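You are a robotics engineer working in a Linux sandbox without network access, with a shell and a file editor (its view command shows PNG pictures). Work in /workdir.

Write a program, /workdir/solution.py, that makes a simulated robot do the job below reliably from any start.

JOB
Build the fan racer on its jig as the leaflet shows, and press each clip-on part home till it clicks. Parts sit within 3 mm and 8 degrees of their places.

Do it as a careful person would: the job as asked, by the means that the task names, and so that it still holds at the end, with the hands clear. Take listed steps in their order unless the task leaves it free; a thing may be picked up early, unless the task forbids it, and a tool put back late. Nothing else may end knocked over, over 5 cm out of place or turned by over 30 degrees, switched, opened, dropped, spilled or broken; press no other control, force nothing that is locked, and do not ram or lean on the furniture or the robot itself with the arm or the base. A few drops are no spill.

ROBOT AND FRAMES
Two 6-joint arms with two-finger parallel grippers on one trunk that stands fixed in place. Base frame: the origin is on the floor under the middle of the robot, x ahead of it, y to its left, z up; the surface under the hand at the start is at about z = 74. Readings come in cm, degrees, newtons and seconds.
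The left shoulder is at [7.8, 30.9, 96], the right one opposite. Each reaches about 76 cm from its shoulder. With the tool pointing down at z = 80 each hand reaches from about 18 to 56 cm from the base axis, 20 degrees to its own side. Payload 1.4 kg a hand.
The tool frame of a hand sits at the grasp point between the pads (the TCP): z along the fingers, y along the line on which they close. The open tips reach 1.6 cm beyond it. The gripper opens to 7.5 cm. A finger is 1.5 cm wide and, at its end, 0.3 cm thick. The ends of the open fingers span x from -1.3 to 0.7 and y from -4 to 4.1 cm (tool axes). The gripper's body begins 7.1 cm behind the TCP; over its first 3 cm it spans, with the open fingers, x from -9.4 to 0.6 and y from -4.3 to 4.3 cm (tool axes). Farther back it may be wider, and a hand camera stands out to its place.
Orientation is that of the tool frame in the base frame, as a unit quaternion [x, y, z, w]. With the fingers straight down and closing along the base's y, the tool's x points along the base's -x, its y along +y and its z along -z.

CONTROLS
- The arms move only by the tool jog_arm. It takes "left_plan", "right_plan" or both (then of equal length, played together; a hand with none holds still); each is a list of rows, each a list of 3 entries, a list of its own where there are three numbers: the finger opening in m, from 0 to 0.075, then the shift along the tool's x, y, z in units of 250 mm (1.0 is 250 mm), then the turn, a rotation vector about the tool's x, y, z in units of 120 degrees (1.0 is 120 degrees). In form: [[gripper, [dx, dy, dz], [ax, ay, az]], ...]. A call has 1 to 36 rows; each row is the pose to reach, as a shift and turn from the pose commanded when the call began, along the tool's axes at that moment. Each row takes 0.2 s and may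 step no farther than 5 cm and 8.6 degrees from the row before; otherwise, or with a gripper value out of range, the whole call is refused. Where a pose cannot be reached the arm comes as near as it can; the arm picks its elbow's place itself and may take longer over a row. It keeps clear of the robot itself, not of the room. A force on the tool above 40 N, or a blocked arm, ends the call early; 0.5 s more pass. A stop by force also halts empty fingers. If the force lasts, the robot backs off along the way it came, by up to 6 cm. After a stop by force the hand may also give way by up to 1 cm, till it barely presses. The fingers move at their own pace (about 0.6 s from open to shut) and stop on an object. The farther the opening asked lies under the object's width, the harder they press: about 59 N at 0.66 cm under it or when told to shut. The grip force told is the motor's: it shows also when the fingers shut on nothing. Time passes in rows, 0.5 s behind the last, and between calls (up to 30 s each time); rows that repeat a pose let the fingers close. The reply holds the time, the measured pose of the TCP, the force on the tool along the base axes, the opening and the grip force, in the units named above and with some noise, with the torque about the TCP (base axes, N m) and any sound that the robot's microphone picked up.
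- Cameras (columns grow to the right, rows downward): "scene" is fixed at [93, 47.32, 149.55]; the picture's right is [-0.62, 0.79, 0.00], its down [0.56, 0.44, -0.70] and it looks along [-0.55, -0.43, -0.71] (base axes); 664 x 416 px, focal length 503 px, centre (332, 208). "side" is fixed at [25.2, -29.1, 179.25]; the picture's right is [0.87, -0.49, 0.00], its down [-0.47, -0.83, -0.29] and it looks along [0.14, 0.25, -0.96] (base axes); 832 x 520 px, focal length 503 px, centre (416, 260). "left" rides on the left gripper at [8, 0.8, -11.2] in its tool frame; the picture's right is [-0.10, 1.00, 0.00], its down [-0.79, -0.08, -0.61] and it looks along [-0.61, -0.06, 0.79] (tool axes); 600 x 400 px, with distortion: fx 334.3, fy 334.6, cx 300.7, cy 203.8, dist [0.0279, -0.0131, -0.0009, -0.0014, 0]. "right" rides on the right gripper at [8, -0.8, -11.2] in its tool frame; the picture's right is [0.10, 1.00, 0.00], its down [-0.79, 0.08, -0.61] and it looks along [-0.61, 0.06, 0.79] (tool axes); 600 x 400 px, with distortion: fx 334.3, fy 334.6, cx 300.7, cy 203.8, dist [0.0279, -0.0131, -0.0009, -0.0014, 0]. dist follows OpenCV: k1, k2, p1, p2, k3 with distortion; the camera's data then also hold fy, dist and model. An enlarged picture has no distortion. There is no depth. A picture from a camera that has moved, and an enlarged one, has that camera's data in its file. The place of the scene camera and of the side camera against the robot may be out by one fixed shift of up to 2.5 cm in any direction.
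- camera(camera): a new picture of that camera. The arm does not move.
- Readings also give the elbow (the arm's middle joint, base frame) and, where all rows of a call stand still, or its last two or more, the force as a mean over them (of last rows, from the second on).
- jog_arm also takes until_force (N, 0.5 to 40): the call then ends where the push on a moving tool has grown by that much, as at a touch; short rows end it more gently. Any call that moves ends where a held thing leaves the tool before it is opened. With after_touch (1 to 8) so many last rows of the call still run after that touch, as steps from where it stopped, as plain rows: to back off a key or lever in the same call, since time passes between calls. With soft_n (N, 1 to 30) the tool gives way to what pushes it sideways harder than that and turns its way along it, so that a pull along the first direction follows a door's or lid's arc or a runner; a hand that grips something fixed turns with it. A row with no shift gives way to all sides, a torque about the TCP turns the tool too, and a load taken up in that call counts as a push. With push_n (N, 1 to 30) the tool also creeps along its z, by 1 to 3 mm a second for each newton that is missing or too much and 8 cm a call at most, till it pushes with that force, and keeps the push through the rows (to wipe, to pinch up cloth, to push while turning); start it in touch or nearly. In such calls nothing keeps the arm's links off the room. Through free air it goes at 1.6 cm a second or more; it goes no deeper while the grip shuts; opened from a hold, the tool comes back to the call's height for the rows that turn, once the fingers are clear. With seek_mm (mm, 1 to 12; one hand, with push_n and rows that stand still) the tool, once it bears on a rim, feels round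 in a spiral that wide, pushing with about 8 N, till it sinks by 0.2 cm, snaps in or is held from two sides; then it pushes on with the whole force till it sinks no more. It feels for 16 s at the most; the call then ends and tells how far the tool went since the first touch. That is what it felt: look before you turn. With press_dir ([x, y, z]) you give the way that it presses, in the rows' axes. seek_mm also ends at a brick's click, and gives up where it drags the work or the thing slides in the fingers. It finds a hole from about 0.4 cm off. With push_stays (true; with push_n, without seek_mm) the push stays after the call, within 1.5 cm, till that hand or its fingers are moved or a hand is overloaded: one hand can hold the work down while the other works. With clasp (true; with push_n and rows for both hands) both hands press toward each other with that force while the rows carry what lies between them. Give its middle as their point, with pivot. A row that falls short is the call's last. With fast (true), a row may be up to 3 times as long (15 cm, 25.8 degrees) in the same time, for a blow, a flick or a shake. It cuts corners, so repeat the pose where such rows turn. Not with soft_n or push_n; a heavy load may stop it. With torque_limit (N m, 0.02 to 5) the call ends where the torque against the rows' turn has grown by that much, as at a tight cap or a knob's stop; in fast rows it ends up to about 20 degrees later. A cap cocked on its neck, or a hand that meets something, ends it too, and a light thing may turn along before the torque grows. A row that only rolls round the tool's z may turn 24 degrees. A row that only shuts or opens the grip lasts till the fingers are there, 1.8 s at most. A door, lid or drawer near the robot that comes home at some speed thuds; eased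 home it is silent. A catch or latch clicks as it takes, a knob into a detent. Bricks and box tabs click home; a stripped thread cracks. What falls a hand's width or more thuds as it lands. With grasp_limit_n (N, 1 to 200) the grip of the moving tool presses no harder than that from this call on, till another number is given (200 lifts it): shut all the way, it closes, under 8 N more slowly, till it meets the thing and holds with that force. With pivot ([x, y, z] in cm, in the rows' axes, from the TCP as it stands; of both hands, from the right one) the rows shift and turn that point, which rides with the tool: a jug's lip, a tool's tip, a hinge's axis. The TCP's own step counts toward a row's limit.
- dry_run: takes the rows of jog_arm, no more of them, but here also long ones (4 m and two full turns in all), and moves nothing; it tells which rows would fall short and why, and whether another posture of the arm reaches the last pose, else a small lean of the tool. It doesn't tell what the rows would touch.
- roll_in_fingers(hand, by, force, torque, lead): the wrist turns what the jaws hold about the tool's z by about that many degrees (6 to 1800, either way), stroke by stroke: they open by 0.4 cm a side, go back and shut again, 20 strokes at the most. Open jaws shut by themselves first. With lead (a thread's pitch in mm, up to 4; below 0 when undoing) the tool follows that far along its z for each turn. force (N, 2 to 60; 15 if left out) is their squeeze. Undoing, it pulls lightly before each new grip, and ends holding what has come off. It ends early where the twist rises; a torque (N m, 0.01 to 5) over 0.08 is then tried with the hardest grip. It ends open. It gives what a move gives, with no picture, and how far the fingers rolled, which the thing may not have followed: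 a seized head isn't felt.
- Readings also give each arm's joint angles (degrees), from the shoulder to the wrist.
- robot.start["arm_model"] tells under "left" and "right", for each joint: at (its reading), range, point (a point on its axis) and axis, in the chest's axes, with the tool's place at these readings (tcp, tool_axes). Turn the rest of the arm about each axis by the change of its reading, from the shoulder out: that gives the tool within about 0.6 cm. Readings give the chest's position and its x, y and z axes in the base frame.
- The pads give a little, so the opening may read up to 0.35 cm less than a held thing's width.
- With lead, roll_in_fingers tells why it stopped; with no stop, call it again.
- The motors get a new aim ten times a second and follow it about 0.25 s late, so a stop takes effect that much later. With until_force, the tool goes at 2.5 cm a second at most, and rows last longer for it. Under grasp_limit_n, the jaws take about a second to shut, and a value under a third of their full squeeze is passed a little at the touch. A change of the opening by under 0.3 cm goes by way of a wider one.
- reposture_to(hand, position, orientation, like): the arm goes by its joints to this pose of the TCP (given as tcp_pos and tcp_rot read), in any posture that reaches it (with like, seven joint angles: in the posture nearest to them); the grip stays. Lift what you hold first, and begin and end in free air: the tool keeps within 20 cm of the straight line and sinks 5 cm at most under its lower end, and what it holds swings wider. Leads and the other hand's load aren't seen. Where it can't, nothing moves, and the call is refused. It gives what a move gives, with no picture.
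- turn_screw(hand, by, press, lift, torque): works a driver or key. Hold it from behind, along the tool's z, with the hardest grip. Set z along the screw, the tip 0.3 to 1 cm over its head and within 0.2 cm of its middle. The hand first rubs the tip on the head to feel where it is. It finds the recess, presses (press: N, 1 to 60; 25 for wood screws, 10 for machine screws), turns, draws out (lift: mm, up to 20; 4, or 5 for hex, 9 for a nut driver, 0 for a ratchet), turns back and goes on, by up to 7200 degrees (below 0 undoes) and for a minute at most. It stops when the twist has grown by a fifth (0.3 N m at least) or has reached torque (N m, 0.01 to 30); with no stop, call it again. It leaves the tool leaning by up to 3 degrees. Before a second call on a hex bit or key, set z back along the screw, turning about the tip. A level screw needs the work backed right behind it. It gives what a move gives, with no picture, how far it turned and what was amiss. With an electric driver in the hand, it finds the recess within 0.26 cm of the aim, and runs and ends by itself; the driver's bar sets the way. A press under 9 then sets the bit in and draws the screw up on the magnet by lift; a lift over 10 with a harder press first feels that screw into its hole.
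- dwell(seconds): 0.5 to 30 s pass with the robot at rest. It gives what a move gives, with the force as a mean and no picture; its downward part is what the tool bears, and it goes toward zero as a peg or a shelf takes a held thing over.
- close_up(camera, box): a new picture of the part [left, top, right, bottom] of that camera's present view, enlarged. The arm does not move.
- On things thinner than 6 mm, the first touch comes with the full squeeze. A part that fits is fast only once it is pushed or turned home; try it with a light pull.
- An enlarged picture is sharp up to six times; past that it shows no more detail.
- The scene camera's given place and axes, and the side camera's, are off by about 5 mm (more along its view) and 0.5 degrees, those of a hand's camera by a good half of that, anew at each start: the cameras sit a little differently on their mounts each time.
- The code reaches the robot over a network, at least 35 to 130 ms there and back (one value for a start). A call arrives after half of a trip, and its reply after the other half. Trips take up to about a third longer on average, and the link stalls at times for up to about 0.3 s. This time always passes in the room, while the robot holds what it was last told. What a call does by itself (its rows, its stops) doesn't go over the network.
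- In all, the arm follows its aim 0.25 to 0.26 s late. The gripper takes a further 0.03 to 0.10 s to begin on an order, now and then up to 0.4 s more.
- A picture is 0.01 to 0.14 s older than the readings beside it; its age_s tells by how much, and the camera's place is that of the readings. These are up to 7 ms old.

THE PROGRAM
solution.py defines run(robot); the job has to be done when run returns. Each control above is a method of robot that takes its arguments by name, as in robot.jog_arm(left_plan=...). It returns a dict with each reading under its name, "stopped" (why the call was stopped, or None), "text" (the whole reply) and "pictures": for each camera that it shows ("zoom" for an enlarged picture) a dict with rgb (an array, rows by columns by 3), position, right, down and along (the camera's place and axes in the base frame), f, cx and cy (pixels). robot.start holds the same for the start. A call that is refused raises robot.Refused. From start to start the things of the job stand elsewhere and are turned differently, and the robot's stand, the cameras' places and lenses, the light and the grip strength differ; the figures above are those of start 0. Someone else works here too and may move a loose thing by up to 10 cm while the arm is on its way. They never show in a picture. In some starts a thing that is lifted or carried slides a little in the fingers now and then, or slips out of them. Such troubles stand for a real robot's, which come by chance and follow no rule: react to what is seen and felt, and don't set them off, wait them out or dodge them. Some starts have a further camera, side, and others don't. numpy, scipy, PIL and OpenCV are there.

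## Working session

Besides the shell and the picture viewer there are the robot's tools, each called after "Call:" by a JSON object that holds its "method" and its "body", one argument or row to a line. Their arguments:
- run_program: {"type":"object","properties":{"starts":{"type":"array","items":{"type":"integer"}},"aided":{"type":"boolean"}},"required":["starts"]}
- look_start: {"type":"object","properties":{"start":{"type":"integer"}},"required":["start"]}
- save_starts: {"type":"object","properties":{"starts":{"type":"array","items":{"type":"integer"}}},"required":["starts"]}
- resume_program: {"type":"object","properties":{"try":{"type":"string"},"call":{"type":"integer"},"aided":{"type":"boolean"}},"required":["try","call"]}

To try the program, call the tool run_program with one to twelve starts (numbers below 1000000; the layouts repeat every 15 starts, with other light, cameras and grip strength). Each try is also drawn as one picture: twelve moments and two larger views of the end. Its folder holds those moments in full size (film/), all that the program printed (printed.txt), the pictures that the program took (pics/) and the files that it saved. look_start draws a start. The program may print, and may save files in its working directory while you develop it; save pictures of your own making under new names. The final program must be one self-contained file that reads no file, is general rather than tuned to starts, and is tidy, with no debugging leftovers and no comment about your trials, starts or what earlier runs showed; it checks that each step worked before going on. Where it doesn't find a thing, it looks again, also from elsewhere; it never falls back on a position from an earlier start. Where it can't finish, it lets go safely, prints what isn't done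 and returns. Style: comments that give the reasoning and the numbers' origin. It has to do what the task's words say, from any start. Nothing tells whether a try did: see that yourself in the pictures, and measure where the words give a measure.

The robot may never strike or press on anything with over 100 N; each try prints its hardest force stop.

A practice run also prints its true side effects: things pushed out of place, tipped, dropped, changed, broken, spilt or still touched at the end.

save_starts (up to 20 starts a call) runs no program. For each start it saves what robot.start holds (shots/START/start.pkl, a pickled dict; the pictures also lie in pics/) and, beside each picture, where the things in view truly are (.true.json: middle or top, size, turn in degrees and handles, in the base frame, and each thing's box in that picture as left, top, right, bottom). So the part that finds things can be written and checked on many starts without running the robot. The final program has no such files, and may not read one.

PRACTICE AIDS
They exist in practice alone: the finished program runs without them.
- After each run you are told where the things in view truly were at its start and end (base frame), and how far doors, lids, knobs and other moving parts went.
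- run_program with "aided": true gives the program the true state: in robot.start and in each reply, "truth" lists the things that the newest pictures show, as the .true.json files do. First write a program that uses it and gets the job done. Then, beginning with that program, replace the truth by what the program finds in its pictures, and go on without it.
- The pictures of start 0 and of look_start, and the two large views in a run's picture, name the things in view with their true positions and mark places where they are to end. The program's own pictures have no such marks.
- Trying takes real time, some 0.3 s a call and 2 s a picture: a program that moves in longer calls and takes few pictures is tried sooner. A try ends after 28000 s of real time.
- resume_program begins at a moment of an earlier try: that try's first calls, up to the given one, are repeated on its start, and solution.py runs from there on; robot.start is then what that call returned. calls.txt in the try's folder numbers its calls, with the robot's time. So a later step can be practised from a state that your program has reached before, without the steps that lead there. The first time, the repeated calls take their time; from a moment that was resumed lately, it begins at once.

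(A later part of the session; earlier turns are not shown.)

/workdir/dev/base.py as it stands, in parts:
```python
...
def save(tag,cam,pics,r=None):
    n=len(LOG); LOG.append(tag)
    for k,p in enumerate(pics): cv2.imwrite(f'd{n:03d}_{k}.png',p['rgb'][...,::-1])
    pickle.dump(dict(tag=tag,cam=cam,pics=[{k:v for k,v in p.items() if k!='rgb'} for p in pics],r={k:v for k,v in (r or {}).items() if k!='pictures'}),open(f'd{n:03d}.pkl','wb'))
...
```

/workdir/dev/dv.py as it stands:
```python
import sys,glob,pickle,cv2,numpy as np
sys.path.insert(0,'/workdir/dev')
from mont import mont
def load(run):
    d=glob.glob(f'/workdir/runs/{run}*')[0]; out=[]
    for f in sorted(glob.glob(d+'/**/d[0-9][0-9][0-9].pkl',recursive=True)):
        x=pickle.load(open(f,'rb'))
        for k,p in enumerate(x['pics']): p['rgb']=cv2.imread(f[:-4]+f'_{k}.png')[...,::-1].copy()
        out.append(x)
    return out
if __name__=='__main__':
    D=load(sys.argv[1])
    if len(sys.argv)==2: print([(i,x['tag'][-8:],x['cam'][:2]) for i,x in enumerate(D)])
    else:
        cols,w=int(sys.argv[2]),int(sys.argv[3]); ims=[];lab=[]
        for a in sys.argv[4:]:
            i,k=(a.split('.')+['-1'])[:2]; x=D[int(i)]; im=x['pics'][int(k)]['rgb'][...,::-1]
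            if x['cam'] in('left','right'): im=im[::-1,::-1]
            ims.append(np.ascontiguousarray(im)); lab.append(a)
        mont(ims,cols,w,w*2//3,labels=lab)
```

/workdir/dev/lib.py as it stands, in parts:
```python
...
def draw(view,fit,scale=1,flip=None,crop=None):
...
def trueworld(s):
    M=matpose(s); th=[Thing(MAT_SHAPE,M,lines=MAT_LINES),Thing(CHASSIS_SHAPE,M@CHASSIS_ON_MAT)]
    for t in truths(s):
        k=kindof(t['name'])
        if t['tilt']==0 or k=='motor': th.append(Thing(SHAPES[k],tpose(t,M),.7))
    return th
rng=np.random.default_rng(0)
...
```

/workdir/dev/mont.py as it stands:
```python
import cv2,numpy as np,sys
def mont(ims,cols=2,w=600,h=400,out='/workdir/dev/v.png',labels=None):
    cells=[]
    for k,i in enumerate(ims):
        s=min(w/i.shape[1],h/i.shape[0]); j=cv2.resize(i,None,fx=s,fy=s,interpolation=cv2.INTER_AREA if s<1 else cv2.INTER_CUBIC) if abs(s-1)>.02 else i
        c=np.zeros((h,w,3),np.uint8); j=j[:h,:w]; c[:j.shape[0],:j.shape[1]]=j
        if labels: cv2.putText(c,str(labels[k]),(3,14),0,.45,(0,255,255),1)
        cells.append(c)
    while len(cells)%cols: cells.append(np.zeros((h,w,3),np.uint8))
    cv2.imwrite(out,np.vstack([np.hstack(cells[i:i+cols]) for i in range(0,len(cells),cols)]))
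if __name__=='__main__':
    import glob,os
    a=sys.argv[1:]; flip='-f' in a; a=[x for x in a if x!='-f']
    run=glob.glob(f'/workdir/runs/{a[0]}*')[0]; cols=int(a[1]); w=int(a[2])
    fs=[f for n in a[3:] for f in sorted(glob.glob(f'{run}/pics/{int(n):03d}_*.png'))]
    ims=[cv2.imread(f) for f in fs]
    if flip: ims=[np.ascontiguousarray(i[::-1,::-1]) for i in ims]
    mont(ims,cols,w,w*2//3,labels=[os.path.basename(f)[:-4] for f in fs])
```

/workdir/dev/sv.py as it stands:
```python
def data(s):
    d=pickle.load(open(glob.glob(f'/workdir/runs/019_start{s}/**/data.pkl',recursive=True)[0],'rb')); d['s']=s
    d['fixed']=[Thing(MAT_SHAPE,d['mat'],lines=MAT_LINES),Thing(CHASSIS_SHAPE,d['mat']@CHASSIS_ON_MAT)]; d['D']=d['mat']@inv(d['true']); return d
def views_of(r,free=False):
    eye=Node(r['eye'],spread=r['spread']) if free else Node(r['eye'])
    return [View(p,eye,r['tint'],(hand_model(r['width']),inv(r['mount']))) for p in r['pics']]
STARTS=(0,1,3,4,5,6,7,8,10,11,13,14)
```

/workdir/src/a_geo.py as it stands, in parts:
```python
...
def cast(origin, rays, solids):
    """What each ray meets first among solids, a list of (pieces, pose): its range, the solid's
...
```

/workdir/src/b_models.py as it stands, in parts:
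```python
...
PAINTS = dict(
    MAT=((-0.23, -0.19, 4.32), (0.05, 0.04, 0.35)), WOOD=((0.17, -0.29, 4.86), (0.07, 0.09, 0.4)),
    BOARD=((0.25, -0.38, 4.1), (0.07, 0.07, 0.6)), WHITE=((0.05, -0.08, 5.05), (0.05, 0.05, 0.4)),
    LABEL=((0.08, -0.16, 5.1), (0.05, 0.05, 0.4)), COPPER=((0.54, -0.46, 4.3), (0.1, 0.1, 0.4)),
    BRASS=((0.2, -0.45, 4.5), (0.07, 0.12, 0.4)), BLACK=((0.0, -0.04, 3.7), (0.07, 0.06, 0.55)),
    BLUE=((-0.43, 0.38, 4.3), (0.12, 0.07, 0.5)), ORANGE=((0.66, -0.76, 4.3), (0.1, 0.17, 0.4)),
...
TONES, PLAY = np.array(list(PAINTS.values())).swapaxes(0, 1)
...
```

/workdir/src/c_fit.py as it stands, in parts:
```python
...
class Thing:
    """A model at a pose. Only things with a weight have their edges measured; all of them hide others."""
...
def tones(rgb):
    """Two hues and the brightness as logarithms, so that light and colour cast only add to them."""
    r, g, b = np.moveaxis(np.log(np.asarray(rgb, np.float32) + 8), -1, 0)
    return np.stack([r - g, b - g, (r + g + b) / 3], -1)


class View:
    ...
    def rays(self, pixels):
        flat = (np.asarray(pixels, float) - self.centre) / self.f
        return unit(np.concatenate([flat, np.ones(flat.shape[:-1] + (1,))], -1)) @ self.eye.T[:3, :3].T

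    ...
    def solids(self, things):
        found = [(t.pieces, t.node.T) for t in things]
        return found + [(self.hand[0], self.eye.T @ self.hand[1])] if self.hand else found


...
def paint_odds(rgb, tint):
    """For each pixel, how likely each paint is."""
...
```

View /workdir/dev/v.png

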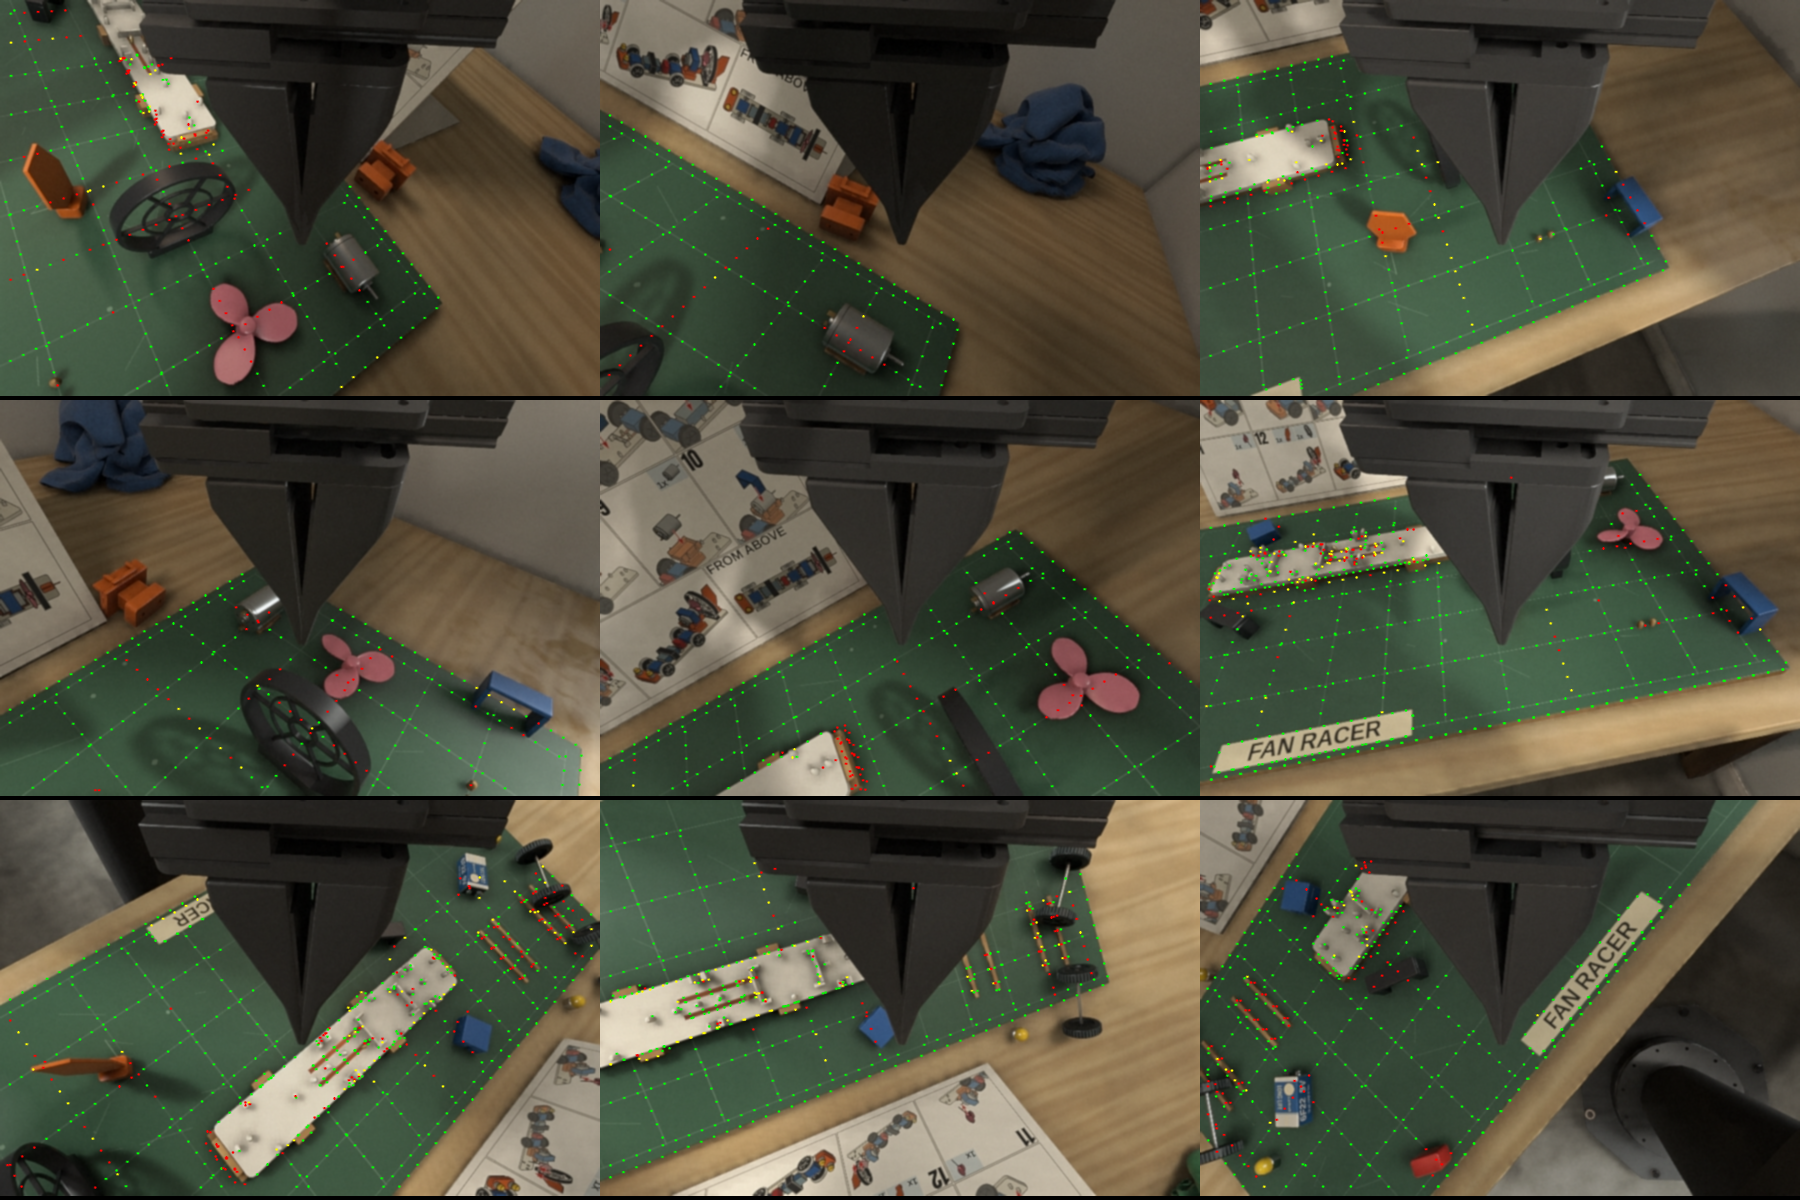

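```bash
cd /workdir; for d in runs/019_*; do echo $d $(stat -c '%y' $d/solution.py $d/data.pkl $d/film.png | cut -c12-19) $(ls -t --time-style=+%T -l $d/pics | sed -n '2p;$p' | awk '{print $6}'); done; head -30 runs/019_start13/calls.txt; tail -3 runs/019_start13/calls.txt
```

```text
runs/019_start0 14:22:17 14:26:35 00:00:00 00:00:00 00:00:00
runs/019_start1 14:22:52 14:25:57 00:00:00 00:00:00 00:00:00
runs/019_start10 14:22:17 14:24:59 00:00:00 00:00:00 00:00:00
runs/019_start11 14:22:18 14:27:18 00:00:00 00:00:00 00:00:00
runs/019_start13 14:23:25 14:27:52 00:00:00 00:00:00 00:00:00
runs/019_start14 14:23:26 14:28:02 00:00:00 00:00:00 00:00:00
runs/019_start3 14:22:52 14:27:27 00:00:00 00:00:00 00:00:00
runs/019_start4 14:22:17 14:27:12 00:00:00 00:00:00 00:00:00
runs/019_start5 14:23:25 14:27:50 00:00:00 00:00:00 00:00:00
runs/019_start6 14:22:51 14:27:03 00:00:00 00:00:00 00:00:00
runs/019_start7 14:22:52 14:27:28 00:00:00 00:00:00 00:00:00
runs/019_start8 14:23:24 14:27:40 00:00:00 00:00:00 00:00:00
1 1.2 s reposture_to
2 3.8 s jog_arm
3 4.6 s reposture_to
4 7.9 s jog_arm
5 8.0 s close_up
6 10.1 s jog_arm
7 10.2 s close_up
8 10.4 s close_up
9 13.5 s jog_arm
10 13.6 s close_up
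11 16.1 s jog_arm
12 16.2 s close_up
13 19.9 s jog_arm
14 20.0 s close_up
15 26.1 s jog_arm
16 26.2 s close_up
17 28.9 s jog_arm
18 29.0 s close_up
19 33.7 s jog_arm
20 33.8 s close_up
21 39.9 s jog_arm
22 40.0 s close_up
23 44.1 s jog_arm
24 47.2 s jog_arm
25 47.3 s close_up
26 49.5 s jog_arm
27 49.7 s close_up
28 49.8 s close_up
29 52.9 s jog_arm
30 53.0 s close_up
146 209.7 s jog_arm
147 209.8 s close_up
148 209.9 s close_up
```

```bash
cd /workdir; cat > dev/t23.py <<'E'
exec(open('dev/lib.py').read()); exec(open('dev/sv.py').read())
COL=np.array([(40,90,40),(120,160,200),(60,90,130),(255,255,255),(200,240,255),(50,100,180),(80,180,200),(0,0,0),(255,60,0),(0,140,255),(0,0,255),(0,255,255),(200,120,255),(170,170,170),(0,0,0),(0,0,0),(0,0,0),(128,0,128)],float)
ims=[]
for s,k in [tuple(map(int,a.split('.'))) for a in sys.argv[1:]]:
    d=data(s); v=views_of(d['survey'][k])[0]; o=paint_odds(v.rgb,v.tint)
    ims+=[draw(v,None),(o@COL).astype(np.uint8)[::-1,::-1]]
mont(ims,4,500,333)
E
python3 dev/t23.py 0.2 0.12 5.1 6.2 7.1 10.0 13.1 14.9
```

```text
(no output)
```

View /workdir/dev/v.png

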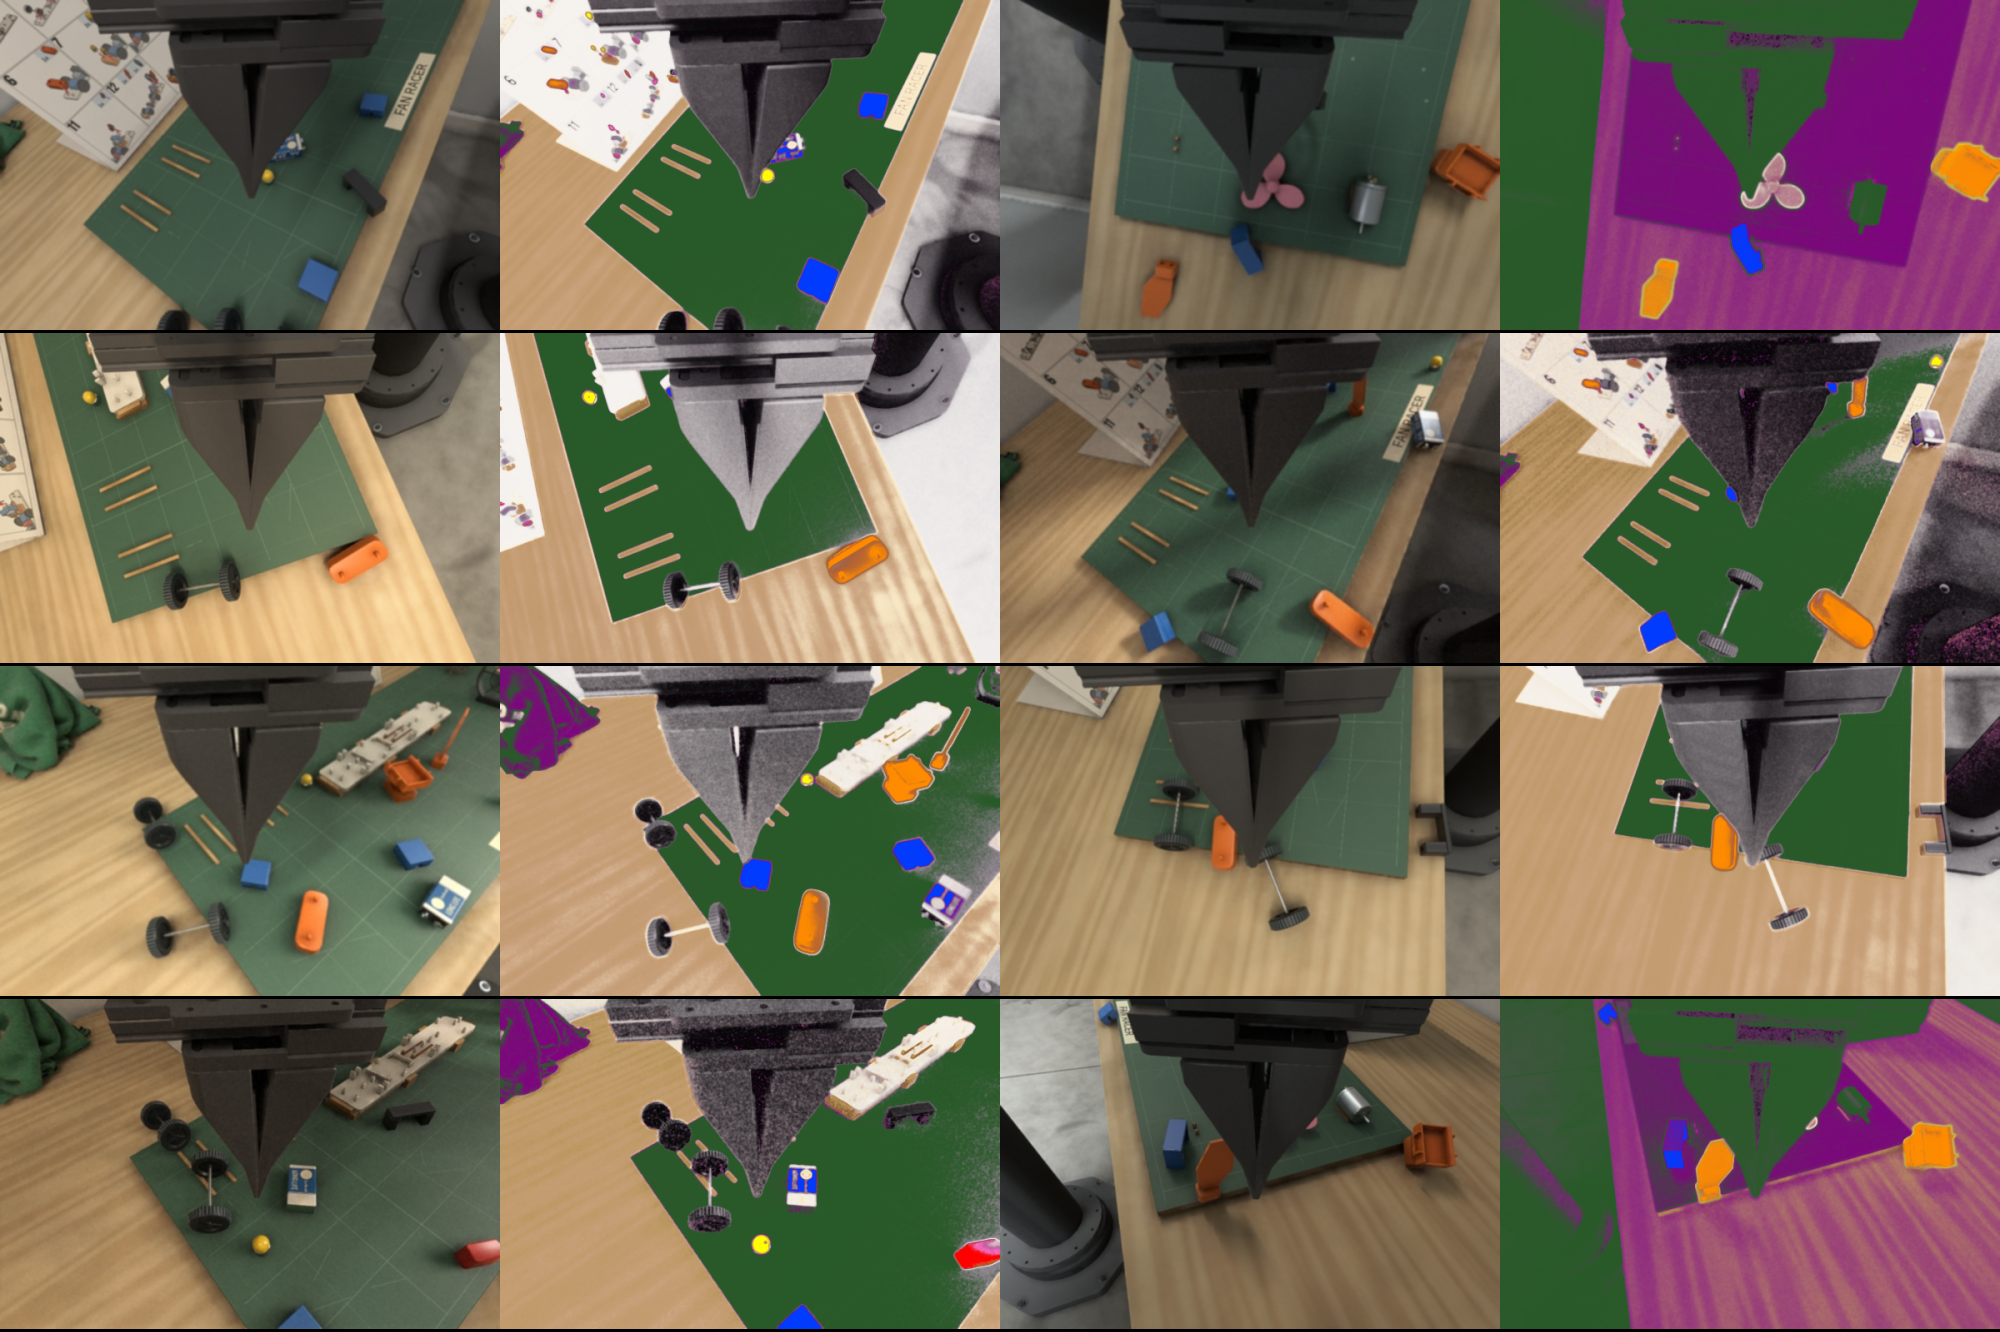

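```bash
cd /workdir; cat > dev/t24.py <<'E'
exec(open('dev/lib.py').read()); exec(open('dev/sv.py').read())
rows=[]
for s in STARTS:
    d=data(s); th=d['fixed']+[Thing(t.pieces,d['D']@t.node.T) for t in trueworld(s)[2:]]; tt=[]
    for r in d['survey']+d['close'][::2]:
        v=views_of(r)[0]; g=np.stack(np.meshgrid(np.arange(1.5,600,3),np.arange(1.5,400,3)),-1)
        reach,who,paint,n=cast(v.eye.T[:3,3],v.rays(g.reshape(-1,2)),v.solids(th)); P=paint.reshape(g.shape[:2]).astype(np.float32)
        pure=(cv2.erode(P,np.ones((3,3)))==cv2.dilate(P,np.ones((3,3)))).ravel(); t=tones(v.rgb[1::3,1::3]).reshape(-1,3)
        m=pure&(paint==MAT)
        if m.sum()<300: continue
        tint=np.median(t[m],0)-TONES[MAT]; tt.append(np.r_[r['side']=='left',tint])
        X=v.eye.T[:3,3]+v.rays(g.reshape(-1,2))*reach[:,None]; pure&=(paint!=WOOD)|(X[:,0]<d['mat'][0,3]+17)
        for p in np.unique(paint[pure]):
            if p<0: continue
            i=rng.permutation(np.flatnonzero(pure&(paint==p)))[:150]; rows.append(np.c_[t[i]-tint,paint[i],np.tile(tint,(len(i),1)),np.full(len(i),s)])
    tt=np.array(tt); print(s,*[(tt[tt[:,0]==k,1:].mean(0).round(2),tt[tt[:,0]==k,1:].std(0).round(2)) for k in (0,1)])
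R=np.vstack(rows); np.save('dev/tones.npy',R)
names=list(PAINTS); im=np.full((900,1800,3),255,np.uint8)
COL=[(40,130,40),(120,160,200),(60,90,130),(200,200,200),(150,220,220),(50,100,180),(80,180,200),(0,0,0),(255,60,0),(0,140,255),(0,0,255),(0,200,200),(200,120,255),(150,120,120),(200,200,0),(255,0,200),(90,90,90)]
for p in np.unique(R[:,3]).astype(int):
    x=R[R[:,3]==p]; print(names[p],len(x),np.median(x[:,:3],0).round(2),((np.percentile(x[:,:3],90,0)-np.percentile(x[:,:3],10,0))/2.56).round(2))
for x in rng.permutation(np.vstack([rng.permutation(R[R[:,3]==p])[:1500] for p in range(16) if p not in (HIDDEN,BRASS,LABEL)])):
    c=COL[int(x[3])]; cv2.circle(im,(int(350+x[0]*400),int(250-x[1]*400)),1,c,-1); cv2.circle(im,(int(1250+x[0]*400),int(450-(x[2]-4.3)*280)),1,c,-1)
cv2.imwrite('dev/v.png',im)
E
python3 dev/t24.py
```

```text
Traceback (most recent call last):
  File "/workdir/dev/t24.py", line 11, in <module>
    tint=np.median(t[m],0)-TONES[MAT]; tt.append(np.r_[r['side']=='left',tint])
                   ~^^^
IndexError: boolean index did not match indexed array along axis 0; size of axis is 26400 but size of corresponding boolean axis is 26600
```

View /workdir/dev/v.png

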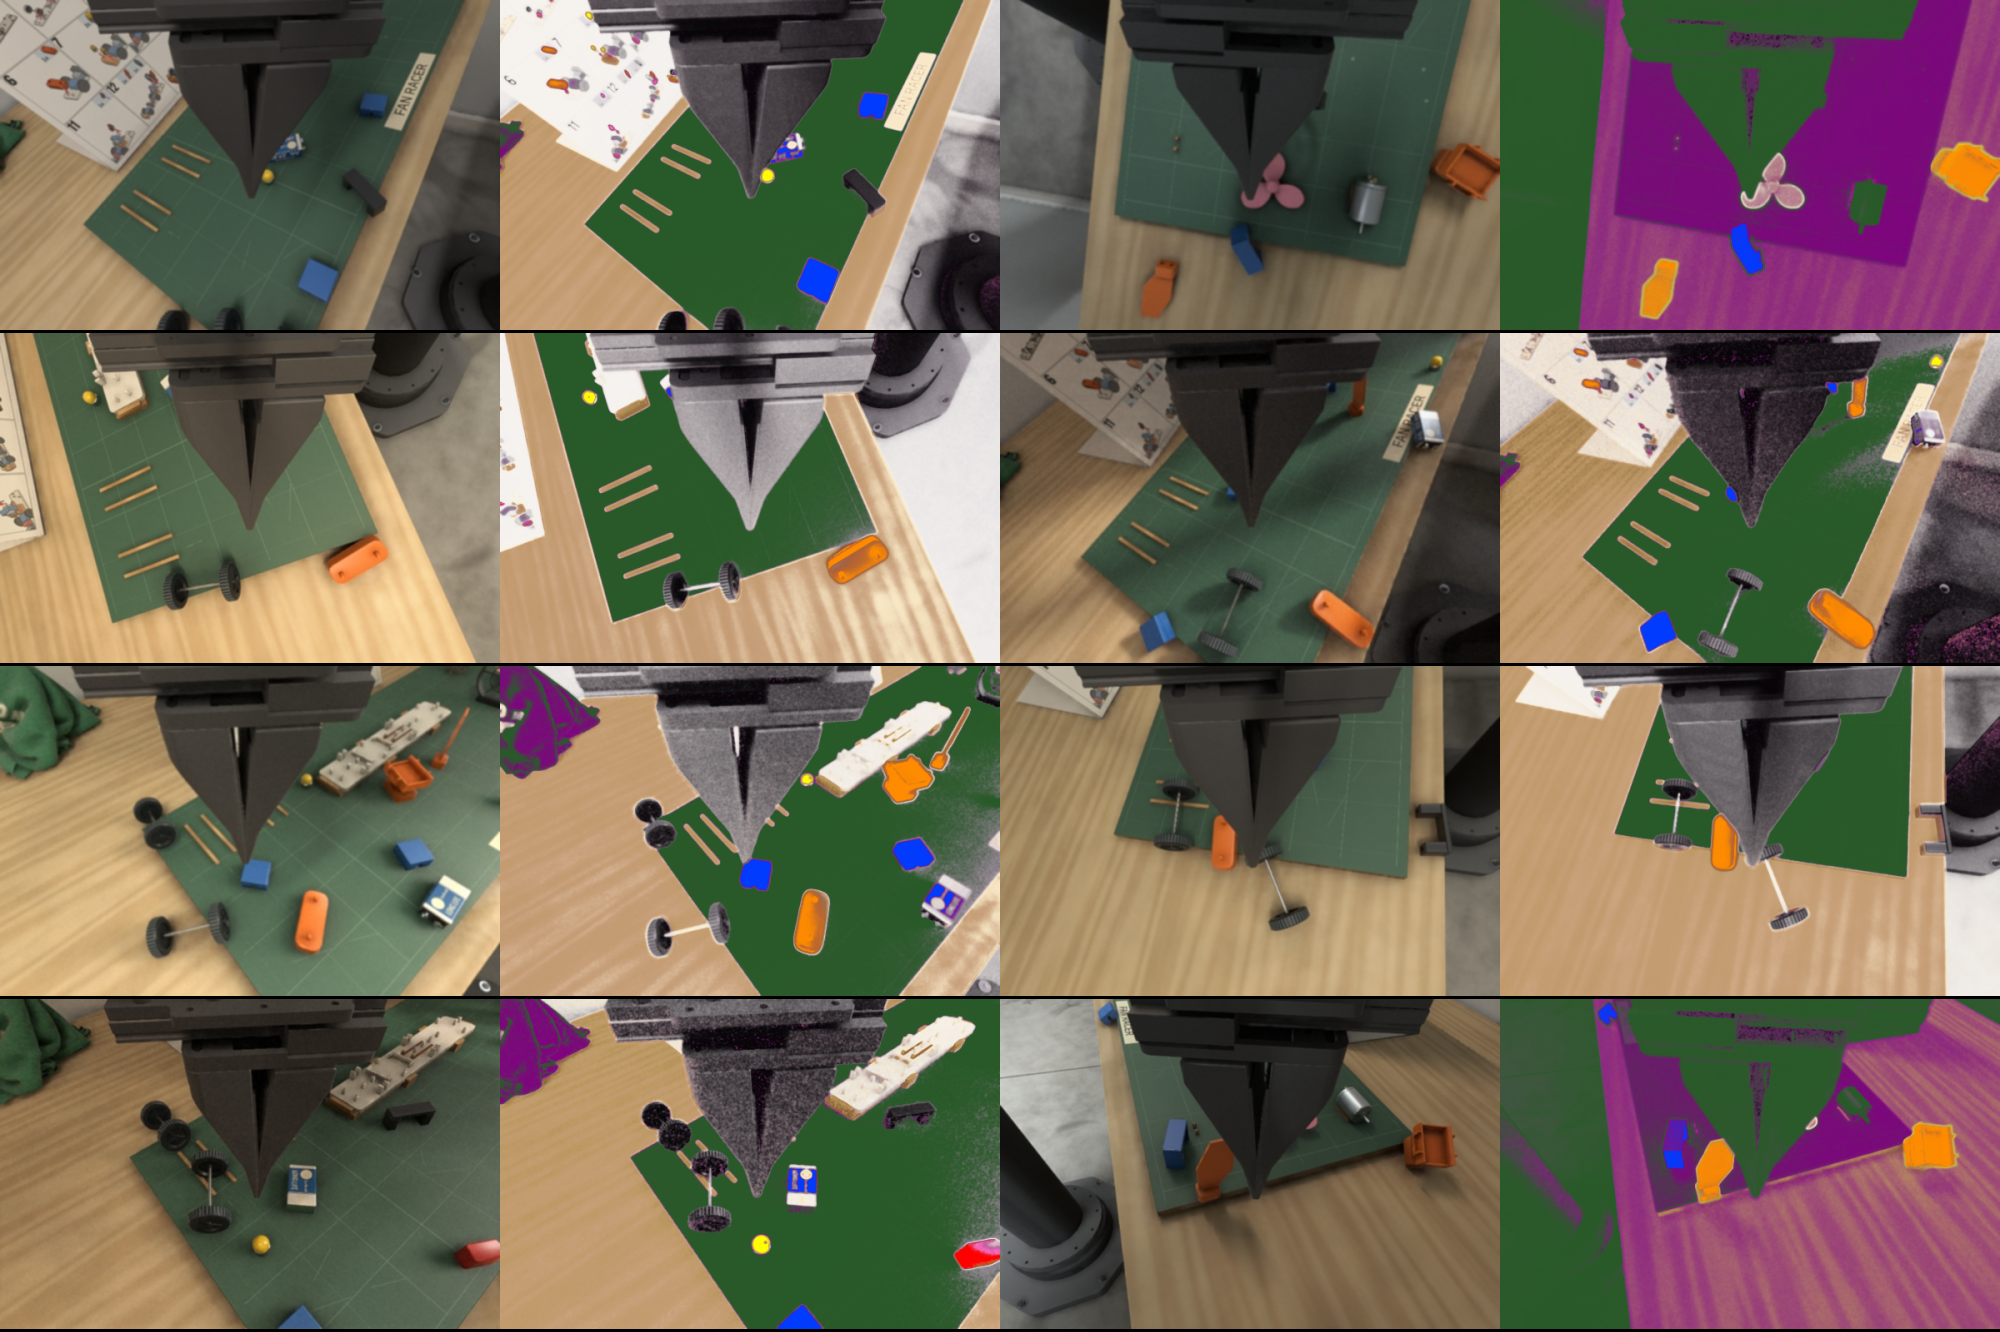

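```bash
cd /workdir; sed -i 's/np.arange(1.5,600,3),np.arange(1.5,400,3)/np.arange(1.5,v.size[0],3),np.arange(1.5,v.size[1],3)/' dev/t24.py; python3 dev/t24.py
```

```text
0 (array([-0.02,  0.06,  0.06]), array([0.04, 0.01, 0.08])) (array([-0.01,  0.01, -0.01]), array([0.01, 0.01, 0.1 ]))
1 (array([ 0.1 , -0.08, -0.11]), array([0.03, 0.01, 0.07])) (array([ 0.12, -0.09,  0.  ]), array([0.01, 0.01, 0.06]))
3 (array([ 0.03, -0.04, -0.18]), array([0.04, 0.01, 0.08])) (array([ 0.  , -0.05, -0.19]), array([0.02, 0.01, 0.13]))
4 (array([ 0.02,  0.02, -0.14]), array([0.03, 0.01, 0.08])) (array([ 0.02,  0.01, -0.04]), array([0.01, 0.01, 0.04]))
5 (array([ 0.08, -0.1 ,  0.12]), array([0.04, 0.01, 0.07])) (array([ 0.04, -0.08,  0.13]), array([0.01, 0.01, 0.12]))
6 (array([ 0.01,  0.  , -0.28]), array([0.04, 0.01, 0.15])) (array([-0.01, -0.01,  0.03]), array([0.02, 0.02, 0.09]))
7 (array([ 0.01, -0.04,  0.02]), array([0.03, 0.01, 0.09])) (array([ 0.03, -0.03,  0.26]), array([0.02, 0.01, 0.09]))
8 (array([ 0.08, -0.09, -0.11]), array([0.04, 0.01, 0.07])) (array([ 0.03, -0.06,  0.  ]), array([0.03, 0.01, 0.11]))
10 (array([ 0.02, -0.01, -0.04]), array([0.03, 0.01, 0.1 ])) (array([ 0.01, -0.02,  0.1 ]), array([0.02, 0.01, 0.07]))
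11 (array([ 0.05, -0.06,  0.04]), array([0.03, 0.01, 0.07])) (array([ 0.08, -0.07,  0.02]), array([0.01, 0.01, 0.09]))
13 (array([-0.01, -0.05, -0.09]), array([0.03, 0.01, 0.14])) (array([ 0.06, -0.05,  0.05]), array([0.03, 0.03, 0.13]))
14 (array([ 0.01,  0.01, -0.09]), array([0.04, 0.01, 0.11])) (array([0.03, 0.  , 0.3 ]), array([0.03, 0.03, 0.16]))
MAT 57750 [-0.23 -0.19  4.32] [0.03 0.02 0.17]
WOOD 55453 [ 0.16 -0.28  4.84] [0.04 0.03 0.24]
BOARD 7537 [ 0.24 -0.38  4.17] [0.07 0.06 0.48]
WHITE 34443 [ 0.05 -0.09  5.11] [0.03 0.02 0.25]
LABEL 16206 [ 0.08 -0.17  5.11] [0.03 0.02 0.35]
COPPER 22 [ 0.51 -0.47  4.34] [0.01 0.02 0.09]
BRASS 20 [ 0.17 -0.46  4.44] [0.04 0.06 0.17]
BLACK 32445 [-0.01 -0.03  3.79] [0.05 0.04 0.45]
BLUE 23648 [-0.41  0.39  4.54] [0.1  0.05 0.33]
ORANGE 27096 [ 0.65 -0.73  4.3 ] [0.08 0.17 0.39]
RED 5548 [ 0.99 -0.14  4.25] [0.14 0.06 0.41]
YELLOW 2185 [ 0.2  -1.12  4.71] [0.04 0.21 0.25]
PINK 13132 [0.48 0.07 4.91] [0.05 0.02 0.17]
STEEL 13582 [-0.01 -0.03  4.66] [0.05 0.04 0.37]
CHROME 490 [-0.23 -0.23  3.91] [0.08 0.04 0.22]
PRINT 11513 [-0.18  0.14  4.64] [0.2  0.18 0.42]
HIDDEN 57750 [ 0.03 -0.06  3.98] [0.05 0.07 0.44]
```

View /workdir/dev/v.png

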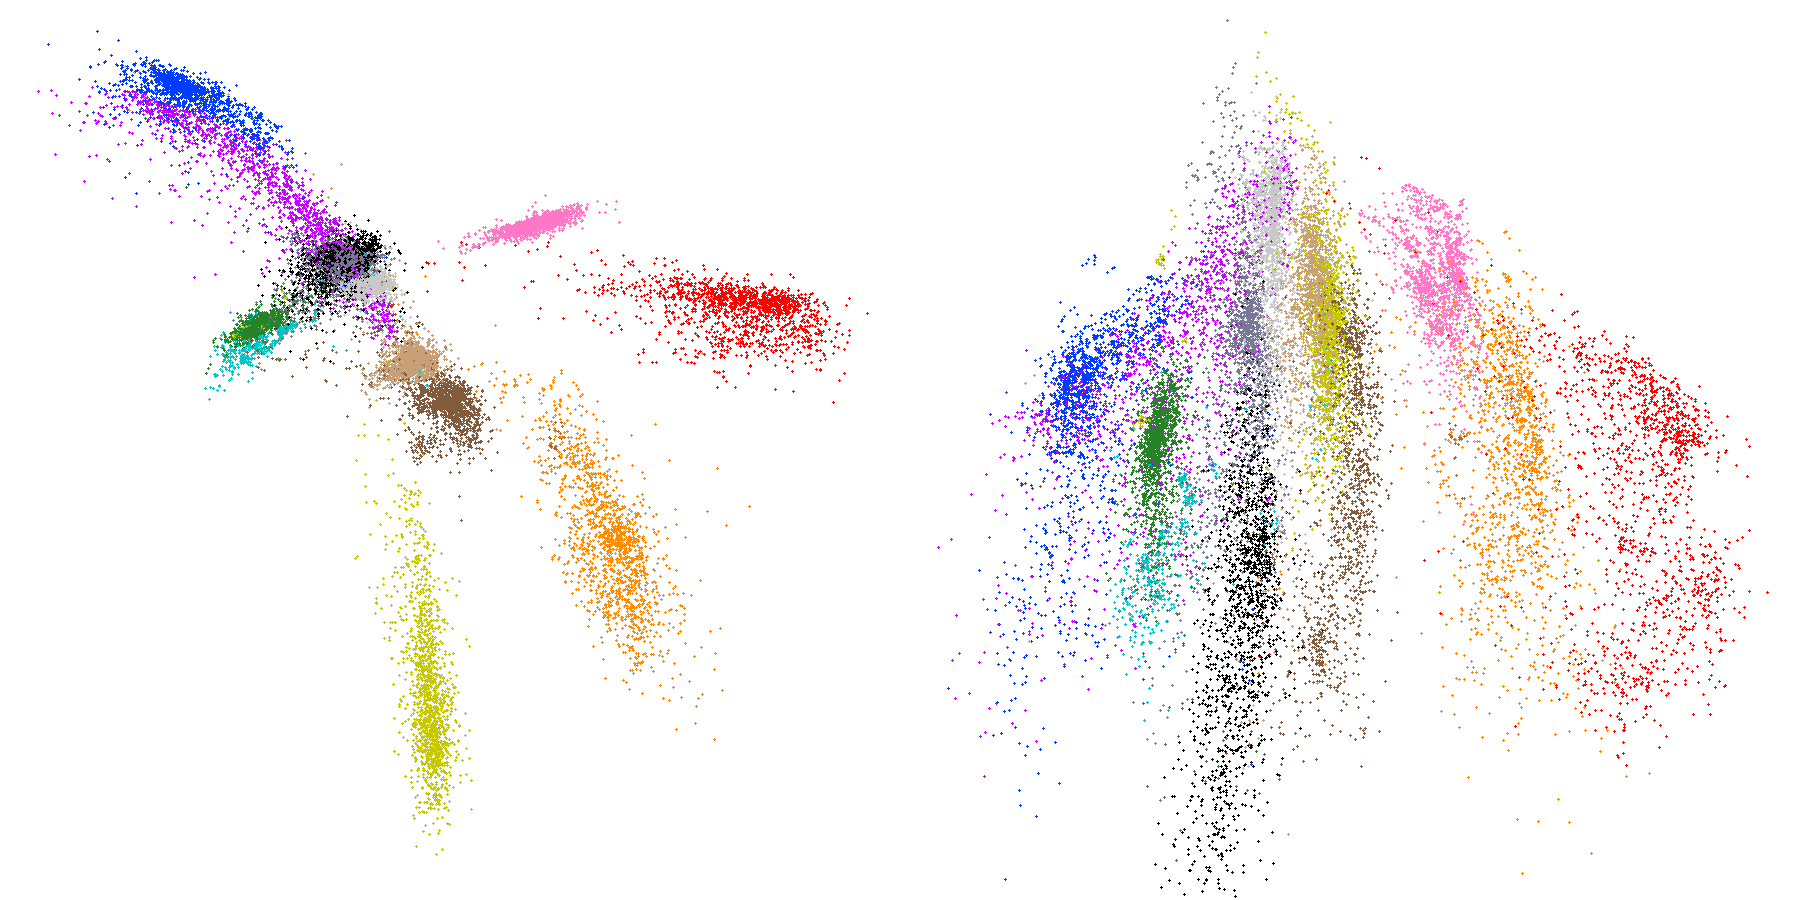

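```bash
cd /workdir; cat > dev/t25.py <<'E'
exec(open('dev/lib.py').read()); exec(open('dev/sv.py').read())
ims=[];L=[]
for a in sys.argv[1:]:
    s,k=a.split(':'); d=data(int(s))
    for r in [r for r in d['close'] if r['kind']==k][:2]: ims.append(draw(views_of(r)[1],None)); L.append(a)
mont(ims,4,480,320,labels=L)
E
python3 dev/t25.py 7:jumper 13:pylon 0:fin 3:motor 3:propeller 3:guard 5:clamp 8:jumper 8:strap 8:battery
```

```text
(no output)
```

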